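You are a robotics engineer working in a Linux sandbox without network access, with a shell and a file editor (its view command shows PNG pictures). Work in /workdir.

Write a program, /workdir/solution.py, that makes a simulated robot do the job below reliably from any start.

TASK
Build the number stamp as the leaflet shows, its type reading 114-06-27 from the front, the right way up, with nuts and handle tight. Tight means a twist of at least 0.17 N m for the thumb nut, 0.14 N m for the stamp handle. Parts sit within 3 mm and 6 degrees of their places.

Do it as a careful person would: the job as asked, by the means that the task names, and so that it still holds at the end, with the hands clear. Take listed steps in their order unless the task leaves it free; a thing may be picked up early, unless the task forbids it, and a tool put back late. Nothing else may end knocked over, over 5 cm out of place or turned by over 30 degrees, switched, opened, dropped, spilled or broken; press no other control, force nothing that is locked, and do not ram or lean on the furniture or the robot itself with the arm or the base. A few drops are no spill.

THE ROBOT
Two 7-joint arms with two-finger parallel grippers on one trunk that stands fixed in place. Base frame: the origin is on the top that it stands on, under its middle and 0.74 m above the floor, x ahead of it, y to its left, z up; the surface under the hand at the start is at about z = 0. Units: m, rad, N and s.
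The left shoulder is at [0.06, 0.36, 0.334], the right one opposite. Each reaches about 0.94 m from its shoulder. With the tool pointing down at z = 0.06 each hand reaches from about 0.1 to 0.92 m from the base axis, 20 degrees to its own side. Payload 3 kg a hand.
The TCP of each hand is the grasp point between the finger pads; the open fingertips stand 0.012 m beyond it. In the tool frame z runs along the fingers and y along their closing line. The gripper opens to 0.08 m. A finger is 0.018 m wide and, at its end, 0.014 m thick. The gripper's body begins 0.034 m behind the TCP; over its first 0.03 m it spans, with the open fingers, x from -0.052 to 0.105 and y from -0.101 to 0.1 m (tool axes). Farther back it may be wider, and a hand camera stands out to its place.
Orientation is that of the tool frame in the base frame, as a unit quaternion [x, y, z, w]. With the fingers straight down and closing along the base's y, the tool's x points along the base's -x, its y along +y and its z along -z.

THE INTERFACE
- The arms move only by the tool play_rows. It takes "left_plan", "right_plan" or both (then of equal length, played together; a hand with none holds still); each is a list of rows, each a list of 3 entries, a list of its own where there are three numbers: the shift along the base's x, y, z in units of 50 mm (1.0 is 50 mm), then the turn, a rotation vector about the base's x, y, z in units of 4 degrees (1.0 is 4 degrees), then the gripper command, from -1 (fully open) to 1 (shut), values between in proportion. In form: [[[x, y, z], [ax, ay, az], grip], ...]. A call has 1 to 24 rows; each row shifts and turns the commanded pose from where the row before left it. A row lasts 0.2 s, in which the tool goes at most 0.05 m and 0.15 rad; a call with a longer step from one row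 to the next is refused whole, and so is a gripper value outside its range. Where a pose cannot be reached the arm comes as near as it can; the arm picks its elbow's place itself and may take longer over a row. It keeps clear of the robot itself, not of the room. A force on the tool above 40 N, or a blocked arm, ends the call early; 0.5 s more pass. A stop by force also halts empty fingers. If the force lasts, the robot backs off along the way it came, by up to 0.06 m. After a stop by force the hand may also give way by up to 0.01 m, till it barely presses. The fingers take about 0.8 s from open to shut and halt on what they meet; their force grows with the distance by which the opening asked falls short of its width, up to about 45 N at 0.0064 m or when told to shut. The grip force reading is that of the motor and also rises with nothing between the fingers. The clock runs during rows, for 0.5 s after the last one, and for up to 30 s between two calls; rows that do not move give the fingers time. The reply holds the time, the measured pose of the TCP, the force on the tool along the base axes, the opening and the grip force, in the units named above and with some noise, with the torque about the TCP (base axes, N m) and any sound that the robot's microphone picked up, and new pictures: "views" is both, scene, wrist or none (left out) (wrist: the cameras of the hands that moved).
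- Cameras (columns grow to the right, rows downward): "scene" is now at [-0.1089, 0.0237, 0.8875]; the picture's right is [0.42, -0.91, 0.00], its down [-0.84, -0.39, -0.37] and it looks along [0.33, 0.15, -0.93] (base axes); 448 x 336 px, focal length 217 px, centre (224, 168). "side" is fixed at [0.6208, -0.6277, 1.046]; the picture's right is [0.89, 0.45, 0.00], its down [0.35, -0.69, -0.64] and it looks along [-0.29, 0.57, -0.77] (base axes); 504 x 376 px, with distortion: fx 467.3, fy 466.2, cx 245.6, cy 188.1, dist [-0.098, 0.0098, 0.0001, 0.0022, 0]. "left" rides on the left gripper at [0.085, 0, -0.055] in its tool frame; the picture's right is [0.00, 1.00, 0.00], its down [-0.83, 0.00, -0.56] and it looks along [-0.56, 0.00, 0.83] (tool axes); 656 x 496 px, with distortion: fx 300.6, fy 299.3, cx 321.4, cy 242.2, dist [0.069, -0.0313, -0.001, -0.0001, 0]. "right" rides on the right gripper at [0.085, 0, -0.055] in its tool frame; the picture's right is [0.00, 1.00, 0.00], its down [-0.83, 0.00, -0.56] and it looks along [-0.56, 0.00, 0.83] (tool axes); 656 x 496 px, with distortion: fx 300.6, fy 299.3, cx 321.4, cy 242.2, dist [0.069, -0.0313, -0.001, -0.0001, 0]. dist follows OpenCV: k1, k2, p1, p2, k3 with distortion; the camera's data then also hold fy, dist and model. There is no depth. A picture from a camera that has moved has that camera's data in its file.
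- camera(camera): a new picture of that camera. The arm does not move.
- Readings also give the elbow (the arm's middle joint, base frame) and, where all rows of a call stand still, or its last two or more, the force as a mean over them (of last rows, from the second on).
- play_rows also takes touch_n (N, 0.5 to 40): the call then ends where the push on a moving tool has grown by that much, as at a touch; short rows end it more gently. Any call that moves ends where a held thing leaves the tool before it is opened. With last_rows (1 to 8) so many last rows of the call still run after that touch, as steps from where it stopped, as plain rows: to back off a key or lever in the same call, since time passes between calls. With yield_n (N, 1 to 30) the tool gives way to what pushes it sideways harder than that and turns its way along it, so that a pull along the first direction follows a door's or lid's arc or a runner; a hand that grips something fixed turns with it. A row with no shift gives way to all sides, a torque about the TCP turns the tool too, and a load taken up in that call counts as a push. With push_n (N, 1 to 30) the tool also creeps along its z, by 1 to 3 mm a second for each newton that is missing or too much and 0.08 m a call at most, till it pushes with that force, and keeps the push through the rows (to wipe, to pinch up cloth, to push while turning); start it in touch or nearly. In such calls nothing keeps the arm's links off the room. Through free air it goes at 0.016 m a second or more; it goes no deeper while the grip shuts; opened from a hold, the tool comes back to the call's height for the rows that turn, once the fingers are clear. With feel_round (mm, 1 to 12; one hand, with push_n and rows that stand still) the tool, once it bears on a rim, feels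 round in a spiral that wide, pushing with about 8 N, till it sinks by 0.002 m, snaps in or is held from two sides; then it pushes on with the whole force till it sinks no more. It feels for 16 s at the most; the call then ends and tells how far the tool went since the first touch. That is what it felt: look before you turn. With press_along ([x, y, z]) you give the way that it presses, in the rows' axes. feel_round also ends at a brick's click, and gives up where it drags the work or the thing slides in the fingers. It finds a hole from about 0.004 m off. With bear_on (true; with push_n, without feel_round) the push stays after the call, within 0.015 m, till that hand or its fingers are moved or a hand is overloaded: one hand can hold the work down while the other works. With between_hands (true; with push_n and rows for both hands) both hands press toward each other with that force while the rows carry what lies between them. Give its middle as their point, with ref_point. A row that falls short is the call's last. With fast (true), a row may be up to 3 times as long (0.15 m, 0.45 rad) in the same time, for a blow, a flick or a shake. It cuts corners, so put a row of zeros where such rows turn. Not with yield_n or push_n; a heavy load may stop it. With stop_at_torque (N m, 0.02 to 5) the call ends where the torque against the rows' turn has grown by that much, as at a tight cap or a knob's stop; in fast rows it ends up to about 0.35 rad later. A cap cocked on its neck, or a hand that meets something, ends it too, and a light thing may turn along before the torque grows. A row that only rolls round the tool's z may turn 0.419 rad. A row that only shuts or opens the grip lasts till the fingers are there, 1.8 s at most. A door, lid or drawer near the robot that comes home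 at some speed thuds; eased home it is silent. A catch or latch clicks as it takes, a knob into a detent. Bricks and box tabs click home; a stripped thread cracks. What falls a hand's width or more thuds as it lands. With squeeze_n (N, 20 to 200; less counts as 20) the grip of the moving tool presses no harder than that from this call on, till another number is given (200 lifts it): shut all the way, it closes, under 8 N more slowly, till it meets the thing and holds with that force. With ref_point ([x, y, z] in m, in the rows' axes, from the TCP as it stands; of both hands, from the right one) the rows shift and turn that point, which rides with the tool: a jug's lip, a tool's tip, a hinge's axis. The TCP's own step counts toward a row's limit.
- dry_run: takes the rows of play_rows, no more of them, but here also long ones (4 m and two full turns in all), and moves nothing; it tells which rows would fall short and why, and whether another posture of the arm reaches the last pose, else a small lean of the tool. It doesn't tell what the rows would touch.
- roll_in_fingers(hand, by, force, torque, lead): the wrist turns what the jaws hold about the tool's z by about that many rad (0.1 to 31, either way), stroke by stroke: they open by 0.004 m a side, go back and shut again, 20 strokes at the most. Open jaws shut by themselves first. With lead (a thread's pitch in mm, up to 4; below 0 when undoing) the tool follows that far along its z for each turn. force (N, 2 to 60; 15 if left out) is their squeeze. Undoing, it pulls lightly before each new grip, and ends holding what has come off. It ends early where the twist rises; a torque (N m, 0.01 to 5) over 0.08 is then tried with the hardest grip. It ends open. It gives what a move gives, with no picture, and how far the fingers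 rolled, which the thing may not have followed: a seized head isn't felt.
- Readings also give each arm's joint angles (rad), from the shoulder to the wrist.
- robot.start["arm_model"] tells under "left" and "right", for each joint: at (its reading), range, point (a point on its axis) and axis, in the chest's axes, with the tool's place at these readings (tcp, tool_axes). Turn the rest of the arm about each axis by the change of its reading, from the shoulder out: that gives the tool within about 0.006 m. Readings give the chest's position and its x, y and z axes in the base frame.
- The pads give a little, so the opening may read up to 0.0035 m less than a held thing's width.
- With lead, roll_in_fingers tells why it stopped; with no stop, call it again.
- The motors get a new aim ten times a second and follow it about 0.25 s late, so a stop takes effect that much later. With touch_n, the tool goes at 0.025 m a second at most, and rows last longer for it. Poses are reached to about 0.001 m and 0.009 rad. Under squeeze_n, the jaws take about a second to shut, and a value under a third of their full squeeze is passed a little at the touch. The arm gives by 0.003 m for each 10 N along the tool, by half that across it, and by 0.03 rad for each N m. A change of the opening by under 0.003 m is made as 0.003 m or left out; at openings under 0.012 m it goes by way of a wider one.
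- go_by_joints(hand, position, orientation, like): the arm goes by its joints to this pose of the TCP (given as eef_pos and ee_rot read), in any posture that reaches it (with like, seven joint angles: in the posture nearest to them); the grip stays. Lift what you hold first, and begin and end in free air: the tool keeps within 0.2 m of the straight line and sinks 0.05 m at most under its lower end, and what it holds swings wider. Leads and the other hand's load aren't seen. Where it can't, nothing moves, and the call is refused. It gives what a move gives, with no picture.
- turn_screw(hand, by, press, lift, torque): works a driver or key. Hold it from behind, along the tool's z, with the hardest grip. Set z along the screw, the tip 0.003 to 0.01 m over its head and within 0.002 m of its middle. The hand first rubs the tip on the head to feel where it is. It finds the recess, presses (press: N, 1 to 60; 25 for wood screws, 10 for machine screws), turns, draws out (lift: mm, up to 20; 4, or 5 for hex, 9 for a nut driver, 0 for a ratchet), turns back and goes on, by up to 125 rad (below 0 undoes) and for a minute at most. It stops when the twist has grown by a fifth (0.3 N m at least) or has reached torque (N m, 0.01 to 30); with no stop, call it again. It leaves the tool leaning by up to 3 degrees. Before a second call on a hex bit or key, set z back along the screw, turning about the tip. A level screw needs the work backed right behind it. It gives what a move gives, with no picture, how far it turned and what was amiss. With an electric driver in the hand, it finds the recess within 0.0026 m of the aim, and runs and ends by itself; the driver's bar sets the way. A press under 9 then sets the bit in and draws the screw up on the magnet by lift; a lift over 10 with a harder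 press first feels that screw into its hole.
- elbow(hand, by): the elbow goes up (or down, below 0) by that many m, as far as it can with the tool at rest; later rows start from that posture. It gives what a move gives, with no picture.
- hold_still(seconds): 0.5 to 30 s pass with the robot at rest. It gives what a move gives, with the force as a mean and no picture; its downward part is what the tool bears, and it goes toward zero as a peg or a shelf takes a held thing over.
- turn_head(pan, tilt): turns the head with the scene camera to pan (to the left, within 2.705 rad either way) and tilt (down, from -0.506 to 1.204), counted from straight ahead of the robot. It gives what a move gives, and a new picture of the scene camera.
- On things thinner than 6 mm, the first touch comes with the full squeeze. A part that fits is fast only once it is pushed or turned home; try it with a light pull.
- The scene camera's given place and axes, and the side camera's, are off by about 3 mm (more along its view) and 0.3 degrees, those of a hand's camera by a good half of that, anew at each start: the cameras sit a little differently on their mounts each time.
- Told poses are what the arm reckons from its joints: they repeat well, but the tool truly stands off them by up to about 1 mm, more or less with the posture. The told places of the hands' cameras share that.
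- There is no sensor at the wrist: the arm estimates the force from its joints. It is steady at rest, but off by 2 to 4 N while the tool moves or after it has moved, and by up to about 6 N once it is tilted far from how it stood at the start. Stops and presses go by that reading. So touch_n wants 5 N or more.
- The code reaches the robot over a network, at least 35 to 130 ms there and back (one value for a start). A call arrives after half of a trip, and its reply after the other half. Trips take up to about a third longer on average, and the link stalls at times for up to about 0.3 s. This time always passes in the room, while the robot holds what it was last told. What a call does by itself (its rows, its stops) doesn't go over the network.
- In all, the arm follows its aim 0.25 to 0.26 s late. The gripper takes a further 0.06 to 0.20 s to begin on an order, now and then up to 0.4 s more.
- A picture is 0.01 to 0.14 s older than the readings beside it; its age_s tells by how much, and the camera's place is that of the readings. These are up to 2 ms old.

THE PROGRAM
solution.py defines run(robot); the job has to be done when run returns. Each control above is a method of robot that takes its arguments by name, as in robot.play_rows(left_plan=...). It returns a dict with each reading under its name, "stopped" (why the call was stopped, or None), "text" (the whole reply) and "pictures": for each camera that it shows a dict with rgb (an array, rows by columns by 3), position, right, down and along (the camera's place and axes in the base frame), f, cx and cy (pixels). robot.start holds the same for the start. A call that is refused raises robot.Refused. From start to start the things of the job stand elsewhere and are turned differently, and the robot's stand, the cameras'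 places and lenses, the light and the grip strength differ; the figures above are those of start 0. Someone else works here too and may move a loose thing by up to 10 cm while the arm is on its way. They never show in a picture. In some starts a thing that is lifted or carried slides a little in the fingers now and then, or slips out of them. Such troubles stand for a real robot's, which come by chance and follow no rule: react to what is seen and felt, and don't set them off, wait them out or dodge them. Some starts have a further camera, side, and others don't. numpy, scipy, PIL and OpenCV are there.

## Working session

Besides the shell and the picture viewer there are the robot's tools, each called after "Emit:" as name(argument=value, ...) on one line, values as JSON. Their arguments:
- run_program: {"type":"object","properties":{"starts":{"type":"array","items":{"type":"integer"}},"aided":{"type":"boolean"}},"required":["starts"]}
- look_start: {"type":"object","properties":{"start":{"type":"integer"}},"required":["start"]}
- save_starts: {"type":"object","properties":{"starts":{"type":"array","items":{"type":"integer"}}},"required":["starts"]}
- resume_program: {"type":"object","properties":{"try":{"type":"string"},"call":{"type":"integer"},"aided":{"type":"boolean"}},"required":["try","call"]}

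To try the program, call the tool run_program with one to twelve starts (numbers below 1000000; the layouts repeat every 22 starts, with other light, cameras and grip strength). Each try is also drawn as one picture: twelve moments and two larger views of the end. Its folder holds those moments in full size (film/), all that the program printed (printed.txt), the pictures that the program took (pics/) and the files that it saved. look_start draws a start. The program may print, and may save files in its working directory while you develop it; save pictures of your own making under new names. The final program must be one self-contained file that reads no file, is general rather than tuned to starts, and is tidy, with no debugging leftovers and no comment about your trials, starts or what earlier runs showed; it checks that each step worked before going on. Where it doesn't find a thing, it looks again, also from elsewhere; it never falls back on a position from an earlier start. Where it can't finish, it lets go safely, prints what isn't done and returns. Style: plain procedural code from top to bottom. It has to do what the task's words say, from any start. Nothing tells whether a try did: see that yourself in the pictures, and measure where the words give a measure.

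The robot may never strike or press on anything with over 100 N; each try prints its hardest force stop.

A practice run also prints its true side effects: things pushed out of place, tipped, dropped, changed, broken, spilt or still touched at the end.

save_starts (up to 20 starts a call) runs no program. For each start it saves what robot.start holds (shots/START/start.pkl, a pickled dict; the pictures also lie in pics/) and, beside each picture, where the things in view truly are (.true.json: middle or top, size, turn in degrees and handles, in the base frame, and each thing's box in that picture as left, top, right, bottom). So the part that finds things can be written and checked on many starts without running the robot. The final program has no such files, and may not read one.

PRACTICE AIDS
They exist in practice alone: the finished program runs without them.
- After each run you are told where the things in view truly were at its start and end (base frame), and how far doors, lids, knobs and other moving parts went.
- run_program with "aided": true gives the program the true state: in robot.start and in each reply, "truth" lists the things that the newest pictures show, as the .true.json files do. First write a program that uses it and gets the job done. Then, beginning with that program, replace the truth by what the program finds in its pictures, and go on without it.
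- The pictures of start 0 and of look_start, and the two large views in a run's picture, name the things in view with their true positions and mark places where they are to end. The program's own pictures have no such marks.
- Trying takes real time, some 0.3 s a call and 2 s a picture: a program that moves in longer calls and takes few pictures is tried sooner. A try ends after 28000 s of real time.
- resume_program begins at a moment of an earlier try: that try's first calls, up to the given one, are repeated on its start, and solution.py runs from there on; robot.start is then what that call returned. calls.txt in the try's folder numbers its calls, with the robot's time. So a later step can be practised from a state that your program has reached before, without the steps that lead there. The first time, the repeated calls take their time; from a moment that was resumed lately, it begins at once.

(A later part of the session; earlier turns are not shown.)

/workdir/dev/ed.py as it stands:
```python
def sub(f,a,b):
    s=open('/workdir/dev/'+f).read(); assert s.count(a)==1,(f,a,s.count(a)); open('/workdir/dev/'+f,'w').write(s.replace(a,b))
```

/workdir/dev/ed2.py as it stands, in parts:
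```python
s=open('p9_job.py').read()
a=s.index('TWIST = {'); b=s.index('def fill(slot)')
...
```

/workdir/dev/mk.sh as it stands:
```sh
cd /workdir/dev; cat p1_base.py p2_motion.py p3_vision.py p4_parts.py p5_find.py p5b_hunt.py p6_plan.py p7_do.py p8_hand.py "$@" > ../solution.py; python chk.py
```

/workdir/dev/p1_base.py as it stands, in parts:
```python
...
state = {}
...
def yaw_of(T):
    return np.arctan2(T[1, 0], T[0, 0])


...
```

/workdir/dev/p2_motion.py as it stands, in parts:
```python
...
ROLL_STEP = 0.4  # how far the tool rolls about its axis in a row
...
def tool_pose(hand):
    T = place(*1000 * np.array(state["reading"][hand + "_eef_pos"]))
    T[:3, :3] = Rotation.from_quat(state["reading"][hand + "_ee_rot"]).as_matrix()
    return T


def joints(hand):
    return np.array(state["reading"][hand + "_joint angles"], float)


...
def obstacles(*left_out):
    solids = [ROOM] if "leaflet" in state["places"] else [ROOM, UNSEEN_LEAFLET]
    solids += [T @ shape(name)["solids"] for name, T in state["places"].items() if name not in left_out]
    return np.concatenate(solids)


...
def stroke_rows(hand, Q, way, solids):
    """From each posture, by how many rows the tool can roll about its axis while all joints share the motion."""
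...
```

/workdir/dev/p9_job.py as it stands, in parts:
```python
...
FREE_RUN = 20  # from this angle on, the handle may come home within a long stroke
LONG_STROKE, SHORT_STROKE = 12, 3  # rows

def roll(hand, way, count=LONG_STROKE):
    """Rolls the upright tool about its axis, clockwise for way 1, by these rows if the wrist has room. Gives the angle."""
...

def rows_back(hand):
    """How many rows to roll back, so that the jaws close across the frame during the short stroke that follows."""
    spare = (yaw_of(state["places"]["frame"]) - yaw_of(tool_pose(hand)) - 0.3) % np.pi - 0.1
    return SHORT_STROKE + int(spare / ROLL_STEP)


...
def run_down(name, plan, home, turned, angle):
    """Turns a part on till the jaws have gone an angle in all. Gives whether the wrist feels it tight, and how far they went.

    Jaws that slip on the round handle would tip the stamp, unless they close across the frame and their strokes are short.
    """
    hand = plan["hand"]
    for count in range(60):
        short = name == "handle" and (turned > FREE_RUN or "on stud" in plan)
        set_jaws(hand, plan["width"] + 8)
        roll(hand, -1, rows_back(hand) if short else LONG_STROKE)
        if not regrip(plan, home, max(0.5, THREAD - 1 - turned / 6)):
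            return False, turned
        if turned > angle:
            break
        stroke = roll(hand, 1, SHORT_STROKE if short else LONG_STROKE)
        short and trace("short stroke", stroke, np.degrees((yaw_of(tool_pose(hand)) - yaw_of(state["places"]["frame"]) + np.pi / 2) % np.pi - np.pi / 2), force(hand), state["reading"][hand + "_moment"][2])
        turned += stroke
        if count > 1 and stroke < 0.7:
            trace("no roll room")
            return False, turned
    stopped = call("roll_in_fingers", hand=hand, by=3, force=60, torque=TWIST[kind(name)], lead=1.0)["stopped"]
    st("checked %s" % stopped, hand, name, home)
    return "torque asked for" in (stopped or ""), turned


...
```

Emit:
run_program(starts=[147,115,142], aided=true)

```text
start 147: the program ran to its end; ended at 1155 s after 992 calls; force stops 0; side effects: none; picture: runs/051_start147/film.png
truly, at the start (base frame, m): stamp frame middle [0.484, -0.459, 0.023], turned 70.0 degrees; number type middle [0.353, 0.191, 0.023], turned -107.0 degrees; number type middle [0.394, 0.131, 0.023], turned -107.0 degrees; number type middle [0.273, 0.119, 0.023], turned -107.0 degrees; dash type middle [0.42, 0.219, 0.023], turned -107.0 degrees; number type middle [0.313, 0.251, 0.023], turned -107.0 degrees; number type middle [0.327, 0.103, 0.023], turned -107.0 degrees; dash type middle [0.287, 0.163, 0.023], turned -107.0 degrees; number type middle [0.407, 0.175, 0.023], turned -107.0 degrees; number type middle [0.366, 0.235, 0.023], turned -107.0 degrees; stamp cover middle [0.226, -0.204, 0.012], turned 177.0 degrees; thumb nut middle [0.442, -0.14, 0.008], turned 116.0 degrees; thumb nut middle [0.359, -0.321, 0.008], turned -99.0 degrees; stamp handle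 middle [0.343, -0.462, 0.018], turned -154.0 degrees; stamp leaflet middle [0.591, 0.019, 0.133], turned -88.0 degrees; cover rest middle [0.29, -0.34, 0.006], turned -90.0 degrees
truly, at the end (base frame, m): stamp frame middle [0.238, -0.05, 0.04], turned -90.0 degrees; number type middle [0.353, 0.191, 0.023], turned -107.0 degrees; number type middle [0.394, 0.131, 0.023], turned -107.0 degrees; number type middle [0.273, 0.119, 0.023], turned -107.0 degrees; dash type middle [0.42, 0.219, 0.023], turned -107.0 degrees; number type middle [0.313, 0.251, 0.023], turned -107.0 degrees; number type middle [0.327, 0.103, 0.023], turned -107.0 degrees; dash type middle [0.287, 0.163, 0.023], turned -107.0 degrees; number type middle [0.407, 0.175, 0.023], turned -107.0 degrees; number type middle [0.366, 0.235, 0.023], turned -107.0 degrees; stamp cover middle [0.245, -0.051, 0.058], turned -90.0 degrees; thumb nut middle [0.244, 0.05, 0.064], turned -128.0 degrees; thumb nut middle [0.245, -0.15, 0.064], turned 15.0 degrees; stamp handle middle [0.245, -0.051, 0.078], turned 176.0 degrees
Not done: practice True.

start 115: the program ran to its end; ended at 1368 s after 1368 calls; force stops 0; side effects: none; picture: runs/051_start115/film.png
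truly, at the start (base frame, m): stamp frame middle [0.185, -0.592, 0.023], turned -96.0 degrees; number type middle [0.204, 0.084, 0.023], turned -97.0 degrees; number type middle [0.254, 0.031, 0.023], turned -97.0 degrees; dash type middle [0.266, 0.123, 0.023], turned -97.0 degrees; number type middle [0.154, 0.136, 0.023], turned -97.0 degrees; number type middle [0.193, -0.008, 0.023], turned -97.0 degrees; dash type middle [0.143, 0.045, 0.023], turned -97.0 degrees; number type middle [0.26, 0.077, 0.023], turned -97.0 degrees; number type middle [0.21, 0.129, 0.023], turned -97.0 degrees; stamp cover middle [0.298, -0.512, 0.02], turned -89.0 degrees; thumb nut middle [0.331, -0.296, 0.008], turned 95.0 degrees; thumb nut middle [0.384, -0.399, 0.008], turned -116.0 degrees; stamp handle middle [0.439, -0.517, 0.018], turned -73.0 degrees; cover rest middle [0.298, -0.512, 0.006], turned -89.0 degrees; stamp leaflet middle [0.519, -0.095, 0.133], turned -71.0 degrees; spare type middle [0.249, -0.014, 0.023], turned -97.0 degrees
truly, at the end (base frame, m): stamp frame middle [0.238, -0.2, 0.04], turned -90.0 degrees; number type middle [0.204, 0.084, 0.023], turned -97.0 degrees; number type middle [0.254, 0.031, 0.023], turned -97.0 degrees; dash type middle [0.266, 0.123, 0.023], turned -97.0 degrees; number type middle [0.154, 0.136, 0.023], turned -97.0 degrees; number type middle [0.193, -0.008, 0.023], turned -97.0 degrees; dash type middle [0.143, 0.045, 0.023], turned -97.0 degrees; number type middle [0.26, 0.077, 0.023], turned -97.0 degrees; number type middle [0.21, 0.129, 0.023], turned -97.0 degrees; stamp cover middle [0.245, -0.2, 0.059], turned -90.0 degrees; thumb nut middle [0.245, -0.299, 0.065], turned -159.0 degrees; thumb nut middle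 [0.244, -0.099, 0.065], turned 63.0 degrees; stamp handle middle [0.245, -0.2, 0.078], turned -162.0 degrees
Not done: practice True.

start 142: the program ran to its end; ended at 1106 s after 889 calls; force stops 0; side effects: none; picture: runs/051_start142/film.png
truly, at the start (base frame, m): stamp frame middle [0.328, -0.046, 0.023], turned -72.0 degrees; number type middle [0.313, 0.285, 0.023], turned -80.0 degrees; number type middle [0.376, 0.249, 0.023], turned -80.0 degrees; number type middle [0.274, 0.185, 0.023], turned -80.0 degrees; dash type middle [0.361, 0.34, 0.023], turned -80.0 degrees; number type middle [0.251, 0.321, 0.023], turned -80.0 degrees; number type middle [0.329, 0.195, 0.023], turned -80.0 degrees; dash type middle [0.266, 0.23, 0.023], turned -80.0 degrees; number type middle [0.369, 0.295, 0.023], turned -80.0 degrees; number type middle [0.306, 0.331, 0.023], turned -80.0 degrees; stamp cover middle [0.137, -0.153, 0.008], turned 97.0 degrees; thumb nut middle [0.428, -0.142, 0.008], turned 8.0 degrees; thumb nut middle [0.391, -0.263, 0.008], turned -125.0 degrees; stamp handle middle [0.469, -0.24, 0.018], turned -78.0 degrees; stamp leaflet middle [0.58, 0.035, 0.133], turned -86.0 degrees; spare type middle [0.384, 0.204, 0.023], turned -80.0 degrees
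truly, at the end (base frame, m): stamp frame middle [0.238, 0.0, 0.04], turned -90.0 degrees; number type middle [0.313, 0.285, 0.023], turned -80.0 degrees; number type middle [0.376, 0.249, 0.023], turned -80.0 degrees; number type middle [0.274, 0.185, 0.023], turned -80.0 degrees; dash type middle [0.361, 0.34, 0.023], turned -80.0 degrees; number type middle [0.251, 0.321, 0.023], turned -80.0 degrees; number type middle [0.329, 0.195, 0.023], turned -80.0 degrees; dash type middle [0.266, 0.23, 0.023], turned -80.0 degrees; number type middle [0.369, 0.295, 0.023], turned -80.0 degrees; number type middle [0.306, 0.331, 0.023], turned -80.0 degrees; stamp cover middle [0.244, -0.001, 0.059], turned 90.0 degrees; thumb nut middle [0.245, 0.1, 0.065], turned -163.0 degrees; thumb nut middle [0.245, -0.1, 0.065], turned 2.0 degrees; stamp handle middle [0.244, -0.001, 0.078], turned -87.0 degrees
Not done: practice True.
```

```bash
cd /workdir/runs; for r in 051_start147 051_start115 051_start142; do echo == $r; grep -e truth -e screwed -e "no roll" -e "=====" -e "passed" $r/trace.txt | sed 's/np.float64//g; s/ \+/ /g' | cut -c1-170; grep "short stroke" $r/trace.txt | awk '{printf "%s@%d ", $5, $6}'; echo; done
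```

```text
== 051_start147
[39 54] ===== frame None direct right 0.81 [ 1. -0. -0. 0. -0. -1. 0. 0. -0. 0. -1. 19.5] 48 48 [ 477.44 -456.36 0. ]
[78 97] ===== cover None relay 18->0 left 5.84 [ 1. -0. -0. 0. -0. -1. 0. 0. -0. 0. -1. 20.8] 22 22 [ 225.9 -201.45 4.84]
[103 129] ===== cover None direct left 0.54 [ 1. -0. -0. 0. -0. -1. 0. 0. -0. 0. -1. 12.5] 46 46 [ 360.21 -100.48 0. ]
[129 151] ===== nut 1 None direct right 0.28 [-1. 0. 0. 0. 0. 1. 0. 0. -0. 0. -1. 14.5] 39 39 [ 441.23 -140.22 0. ]
[150 193] ===== nut 1 None direct right 0.45 [-1. 0. 0. 0. 0. 1. 0. 0. -0. 0. -1. 14.5] 39 39 [ 373.54 -146.24 0. ]
[258 345] truth nut 1 57.6 False [(' frame', [238.0, -50.0, 40.0], -90.0, 0), ('mb nut', [245.0, 50.0, 64.0], -128.0, 0), ('mb nut', [359.0, -321.0, 8.0], -99.0, 0)]
[261 347] screwed nut 1 False 0.57 0.84 True
[291 396] truth nut 1 72.0 True [(' frame', [238.0, -50.0, 40.0], -90.0, 0), ('mb nut', [246.0, 50.0, 64.0], -129.0, 0), ('mb nut', [359.0, -321.0, 8.0], -99.0, 0)]
[294 398] screwed nut 1 True 0.78 0.9 True
[294 398] ===== nut 2 None direct left 0.82 [-1. 0. 0. 0. 0. 1. 0. 0. -0. 0. -1. 14.5] 39 39 [ 358.12 -320.89 0. ]
[406 553] truth nut 2 57.6 True [(' frame', [238.0, -51.0, 40.0], -90.0, 0), ('mb nut', [246.0, 49.0, 64.0], -129.0, 0), ('mb nut', [244.0, -151.0, 64.0], 14.0, 0)]
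[409 556] screwed nut 2 True 0.69 0.89 True
[409 556] ===== handle None direct right 1.79 [-1. 0. 0. 0. 0. 1. 0. 0. -0. 0. -1. 28.] 46 46 [ 342.42 -462.45 0. ]
[514 683] truth handle 31.2 True [(' frame', [238.0, -50.0, 40.0], -90.0, 0), ('handle', [245.0, -50.0, 78.0], 176.0, 0)]
[517 685] screwed handle False 0.79 0.91 True
[596 762] truth handle 43.2 True [(' frame', [238.0, -51.0, 40.0], -90.0, 0), ('handle', [245.0, -51.0, 78.0], 177.0, 0)]
[599 764] screwed handle False 0.75 0.85 True
[676 839] truth handle 55.2 True [(' frame', [238.0, -51.0, 40.0], -90.0, 0), ('handle', [245.0, -51.0, 78.0], 177.0, 0)]
[679 842] screwed handle False 0.78 0.83 True
[756 916] truth handle 67.2 True [(' frame', [238.0, -50.0, 40.0], -90.0, 0), ('handle', [245.0, -51.0, 78.0], 176.0, 0)]
[759 919] screwed handle False 0.68 0.86 True
[778 961] ===== handle None direct left 0.1 [-1. 0. 0. 0. 0. 1. 0. 0. -0. 0. -1. 28.] 46 46 [245.04 -51.08 59.98]
[981 1147] truth handle 31.2 True [(' frame', [238.0, -50.0, 40.0], -90.0, 0), ('handle', [245.0, -51.0, 78.0], 176.0, 0)]
[984 1149] screwed handle True 0.85 0.9 True
1.2@-28 1.2@-28 1.2@-28 1.2@-28 1.2@-28 1.2@-28 1.2@84 1.2@84 1.2@84 1.2@84 1.2@84 1.2@84 1.2@84 1.2@84 1.2@84 1.2@84 1.2@81 1.2@81 1.2@81 1.2@81 1.2@81 1.2@81 1.2@81 1.2@81 1.2@81 1.2@81 1.2@79 1.2@79 1.2@79 1.2@79 1.2@79 1.2@-77 1.2@79 1.2@-77 1.2@79 1.2@79 1.2@68 1.2@45 1.2@68 1.2@45 1.2@45 1.2@45 1.2@68 1.2@45 1.2@45 1.2@46 1.2@45 1.2@45 1.2@45 1.2@45 1.2@45 1.2@68 1.2@45 1.2@45 1.2@45 1.2@45 1.2@68 1.2@45 1.2@68 1.2@45 1.2@45 1.2@45 
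== 051_start115
[37 48] ===== frame None direct right 2.76 [-1. 0. 0. 0. 0. 1. 0. 0. -0. 0. -1. 19.5] 48 48 [ 190.53 -593.44 0. ]
[83 100] ===== cover None direct right 2.46 [-1. 0. 0. 0. 0. 1. 0. 0. -0. 0. -1. 7.] 46 46 [ 297.66 -513.36 12. ]
[109 128] ===== nut 1 None direct right 1.59 [-1. 0. 0. 0. 0. 1. 0. 0. -0. 0. -1. 14.5] 39 39 [ 383.1 -400.13 0. ]
[204 235] no roll room
[205 235] truth nut 1 32.8 False [(' frame', [238.0, -201.0, 40.0], -90.0, 0), ('mb nut', [331.0, -296.0, 8.0], 95.0, 0), ('mb nut', [246.0, -101.0, 65.0], 154.0, 0)]
[208 238] screwed nut 1 False 0.52 0.9 True
[231 255] no roll room
[232 255] truth nut 1 34.0 False [(' frame', [238.0, -201.0, 40.0], -90.0, 0), ('mb nut', [331.0, -296.0, 8.0], 95.0, 0), ('mb nut', [246.0, -101.0, 65.0], 86.0, 0)]
[235 257] screwed nut 1 False 0.42 0.9 True
[258 275] no roll room
[259 275] truth nut 1 35.2 False [(' frame', [238.0, -200.0, 40.0], -90.0, 0), ('mb nut', [331.0, -296.0, 8.0], 95.0, 0), ('mb nut', [245.0, -100.0, 65.0], 70.0, 0)]
[262 278] screwed nut 1 False 0.15 0.9 True
[275 291] no roll room
[276 291] truth nut 1 35.2 False [(' frame', [238.0, -200.0, 40.0], -90.0, 0), ('mb nut', [331.0, -296.0, 8.0], 95.0, 0), ('mb nut', [245.0, -100.0, 65.0], 70.0, 0)]
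[279 294] screwed nut 1 False 0.68 0.91 True
[299 334] ===== nut 1 None direct left 0.19 [-1. 0. 0. 0. 0. 1. 0. 0. -0. 0. -1. 14.5] 39 39 [ 245.6 -100.66 57.18]
[404 479] truth nut 1 57.6 True [(' frame', [238.0, -200.0, 40.0], -90.0, 0), ('mb nut', [331.0, -296.0, 8.0], 95.0, 0), ('mb nut', [245.0, -100.0, 65.0], 63.0, 0)]
[407 481] screwed nut 1 True 0.21 0.84 True
[407 481] ===== nut 2 None direct left 1.98 [ 0.94 -0.34 -0. 0. -0.34 -0.94 0. 0. -0. 0. -1. 14.5 ] 39 39 [ 330.41 -297.47 0. ]
[435 531] ===== nut 2 None direct left 2.04 [-0.5 -0.87 0. 0. -0.87 0.5 0. 0. -0. 0. -1. 14.5 ] 39 39 [ 332.5 -296.44 0. ]
[837 789] truth nut 2 54.4 True [(' frame', [238.0, -200.0, 40.0], -90.0, 0), ('mb nut', [245.0, -300.0, 65.0], -160.0, 0), ('mb nut', [245.0, -100.0, 65.0], 63.0, 0)]
[840 791] screwed nut 2 True 0.45 0.88 True
[840 791] ===== handle None relay 0->0 right 0.81 [-0.5 -0.87 0. 0. -0.87 0.5 0. 0. -0. 0. -1. 28. ] 46 46 [ 438.85 -518.47 0. ]
[863 826] ===== handle None direct left 0.62 [-0.94 -0.34 0. 0. -0.34 0.94 0. 0. -0. 0. -1. 28. ] 46 46 [379.73 160.26 0. ]
[969 954] truth handle 31.2 True [(' frame', [238.0, -200.0, 40.0], -90.0, 0), ('handle', [245.0, -200.0, 78.0], -162.0, 0)]
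[972 956] screwed handle False 0.5 0.9 True
[1037 1023] truth handle 40.8 True [(' frame', [238.0, -200.0, 40.0], -90.0, 0), ('handle', [245.0, -201.0, 78.0], -162.0, 0)]
[1040 1025] screwed handle False -0.54 0.75 True
[1082 1073] truth handle 46.8 True [(' frame', [238.0, -200.0, 40.0], -90.0, 0), ('handle', [245.0, -201.0, 78.0], -162.0, 0)]
[1085 1075] screwed handle False -0.23 0.82 True
[1127 1123] truth handle 52.8 True [(' frame', [238.0, -199.0, 40.0], -90.0, 0), ('handle', [244.0, -200.0, 78.0], -161.0, 0)]
[1130 1126] screwed handle False -0.22 0.81 True
[1154 1175] ===== handle None direct left 0.34 [-0.5 -0.87 0. 0. -0.87 0.5 0. 0. -0. 0. -1. 28. ] 46 46 [ 245.19 -199.91 59.51]
[1358 1360] truth handle 31.2 True [(' frame', [238.0, -200.0, 40.0], -90.0, 0), ('handle', [245.0, -200.0, 78.0], -162.0, 0)]
[1361 1362] screwed handle True -0.06 0.78 True
1.2@-25 1.2@-25 1.2@-25 1.2@-25 1.2@-25 1.2@-25 1.2@64 1.2@64 1.2@64 1.2@64 1.2@64 1.2@64 1.2@64 1.2@64 1.2@62 1.2@62 1.2@62 1.2@62 1.2@62 1.2@60 1.2@60 1.2@60 1.2@60 1.2@60 1.2@37 1.2@37 1.2@37 1.2@37 1.2@37 1.2@37 1.2@37 1.2@37 1.2@37 1.2@37 1.2@37 1.2@37 1.2@37 1.2@37 1.2@37 1.2@37 1.2@37 1.2@37 1.2@37 1.2@37 1.2@37 1.2@37 1.2@37 1.2@37 1.2@37 1.2@37 
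== 051_start142
[41 59] ===== frame None direct left 0.46 [-1. 0. 0. 0. 0. 1. 0. 0. -0. 0. -1. 19.5] 48 48 [334.81 -43.99 0. ]
[67 88] ===== cover None direct left 0.85 [-1. 0. 0. 0. 0. 1. 0. 0. -0. 0. -1. 12.5] 46 46 [ 136.93 -153. 0. ]
[95 113] ===== nut 1 None direct right 0.34 [-1. 0. 0. 0. 0. 1. 0. 0. -0. 0. -1. 14.5] 39 39 [ 428.21 -142.12 0. ]
[206 279] truth nut 1 57.6 True [(' frame', [238.0, 0.0, 40.0], -90.0, 0), ('mb nut', [245.0, 100.0, 65.0], -163.0, 0), ('mb nut', [391.0, -263.0, 8.0], -125.0, 0)]
[209 281] screwed nut 1 True 1.17 0.85 True
[209 281] ===== nut 2 None direct left 0.66 [-1. 0. 0. 0. 0. 1. 0. 0. -0. 0. -1. 14.5] 39 39 [ 390.07 -262.58 0. ]
[321 470] truth nut 2 57.6 False [(' frame', [238.0, 0.0, 40.0], -90.0, 0), ('mb nut', [245.0, 100.0, 65.0], -163.0, 0), ('mb nut', [245.0, -100.0, 65.0], 2.0, 0)]
[324 472] screwed nut 2 False -0.26 0.92 True
[347 512] truth nut 2 67.2 True [(' frame', [238.0, -1.0, 40.0], -90.0, 0), ('mb nut', [246.0, 99.0, 65.0], -163.0, 0), ('mb nut', [244.0, -101.0, 65.0], 1.0, 0)]
[350 514] screwed nut 2 True 0.78 0.92 True
[350 514] ===== handle None direct right 0.39 [-1. 0. 0. 0. 0. 1. 0. 0. -0. 0. -1. 28.] 46 46 [ 468.94 -240.06 0. ]
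[455 649] truth handle 31.2 True [(' frame', [238.0, 0.0, 40.0], -90.0, 0), ('handle', [244.0, -1.0, 78.0], -86.0, 0)]
[458 651] screwed handle False 0.1 0.85 True
[509 710] truth handle 38.4 True [(' frame', [238.0, 0.0, 40.0], -90.0, 0), ('handle', [244.0, -1.0, 78.0], -87.0, 0)]
[512 713] screwed handle False 0.68 0.82 True
[582 786] truth handle 49.2 True [(' frame', [238.0, -1.0, 40.0], -90.0, 0), ('handle', [244.0, -1.0, 78.0], -88.0, 0)]
[585 789] screwed handle False 0.43 0.89 True
[650 857] truth handle 58.8 True [(' frame', [238.0, -1.0, 40.0], -90.0, 0), ('handle', [244.0, -1.0, 78.0], -87.0, 0)]
[653 859] screwed handle False 1.82 0.64 True
[672 903] ===== handle None direct left 0.2 [-1. 0. 0. 0. 0. 1. 0. 0. -0. 0. -1. 28.] 46 46 [244.88 -0.91 59.25]
[876 1097] truth handle 31.2 True [(' frame', [238.0, 0.0, 40.0], -90.0, 0), ('handle', [244.0, -1.0, 78.0], -87.0, 0)]
[879 1100] screwed handle True -0.04 0.84 True
1.2@-30 1.2@-30 1.2@-30 1.2@-30 1.2@-30 1.2@-30 1.2@-75 1.2@-75 1.2@-75 1.2@-75 1.2@-75 1.2@-75 1.2@-78 1.2@-77 1.2@-78 1.2@-78 1.2@-78 1.2@-78 1.2@-78 1.2@-78 1.2@-77 1.2@-58 1.2@-57 1.2@-57 1.2@-57 1.2@-57 1.2@-57 1.2@-57 1.2@-57 1.2@46 1.2@46 1.2@46 1.2@46 1.2@46 1.2@46 1.2@46 1.2@46 1.2@46 1.2@46 1.2@45 1.2@45 1.2@46 1.2@46 1.2@46 1.2@46 1.2@46 1.2@46 1.2@46 1.2@46 1.2@46 1.2@45 1.2@46 1.2@45 1.2@46 1.2@46 
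```

```bash
cd /workdir/dev; cat > ed3.py <<'E'
from ed import sub
sub('p9_job.py', '''def rows_back(hand):
    """How many rows to roll back, so that the jaws close across the frame during the short stroke that follows."""
    spare = (yaw_of(state["places"]["frame"]) - yaw_of(tool_pose(hand)) - 0.3) % np.pi - 0.1
    return SHORT_STROKE + int(spare / ROLL_STEP)
''', '''def roll_across(hand):
    """Rolls the open jaws back, or on for want of room, so that they close across the frame during a short stroke."""
    spare = (yaw_of(state["places"]["frame"]) - yaw_of(tool_pose(hand)) - 0.3) % np.pi - 0.1
    back = SHORT_STROKE + int(spare / ROLL_STEP)
    room_back, room_on = (stroke_rows(hand, joints(hand), way, obstacles())[0] for way in (-1, 1))
    if back > room_back and HALF_TURN - back + SHORT_STROKE <= room_on:
        back -= HALF_TURN
    roll(hand, -np.sign(back), abs(back))
''')
sub('p9_job.py', '''LONG_STROKE, SHORT_STROKE = 12, 3  # rows''', '''LONG_STROKE, HALF_TURN, SHORT_STROKE = 12, 8, 3  # rows''')
sub('p9_job.py', '''        roll(hand, -1, rows_back(hand) if short else LONG_STROKE)
''', '''        if short:
            roll_across(hand)
        else:
            roll(hand, -1)
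''')
E
python ed3.py; sh mk.sh p9_job.py dbg.py; cat s.sh
```

```text
for r in "$@"; do W=${W:-110} sh /workdir/dev/t.sh $r | grep -v -e "===== .*direct" -e CHECKPOINT -e contact -e "twist at" -e "seated.*True" -e "relay 0->0" -e "screwed.* True [-0-9]"; done
```

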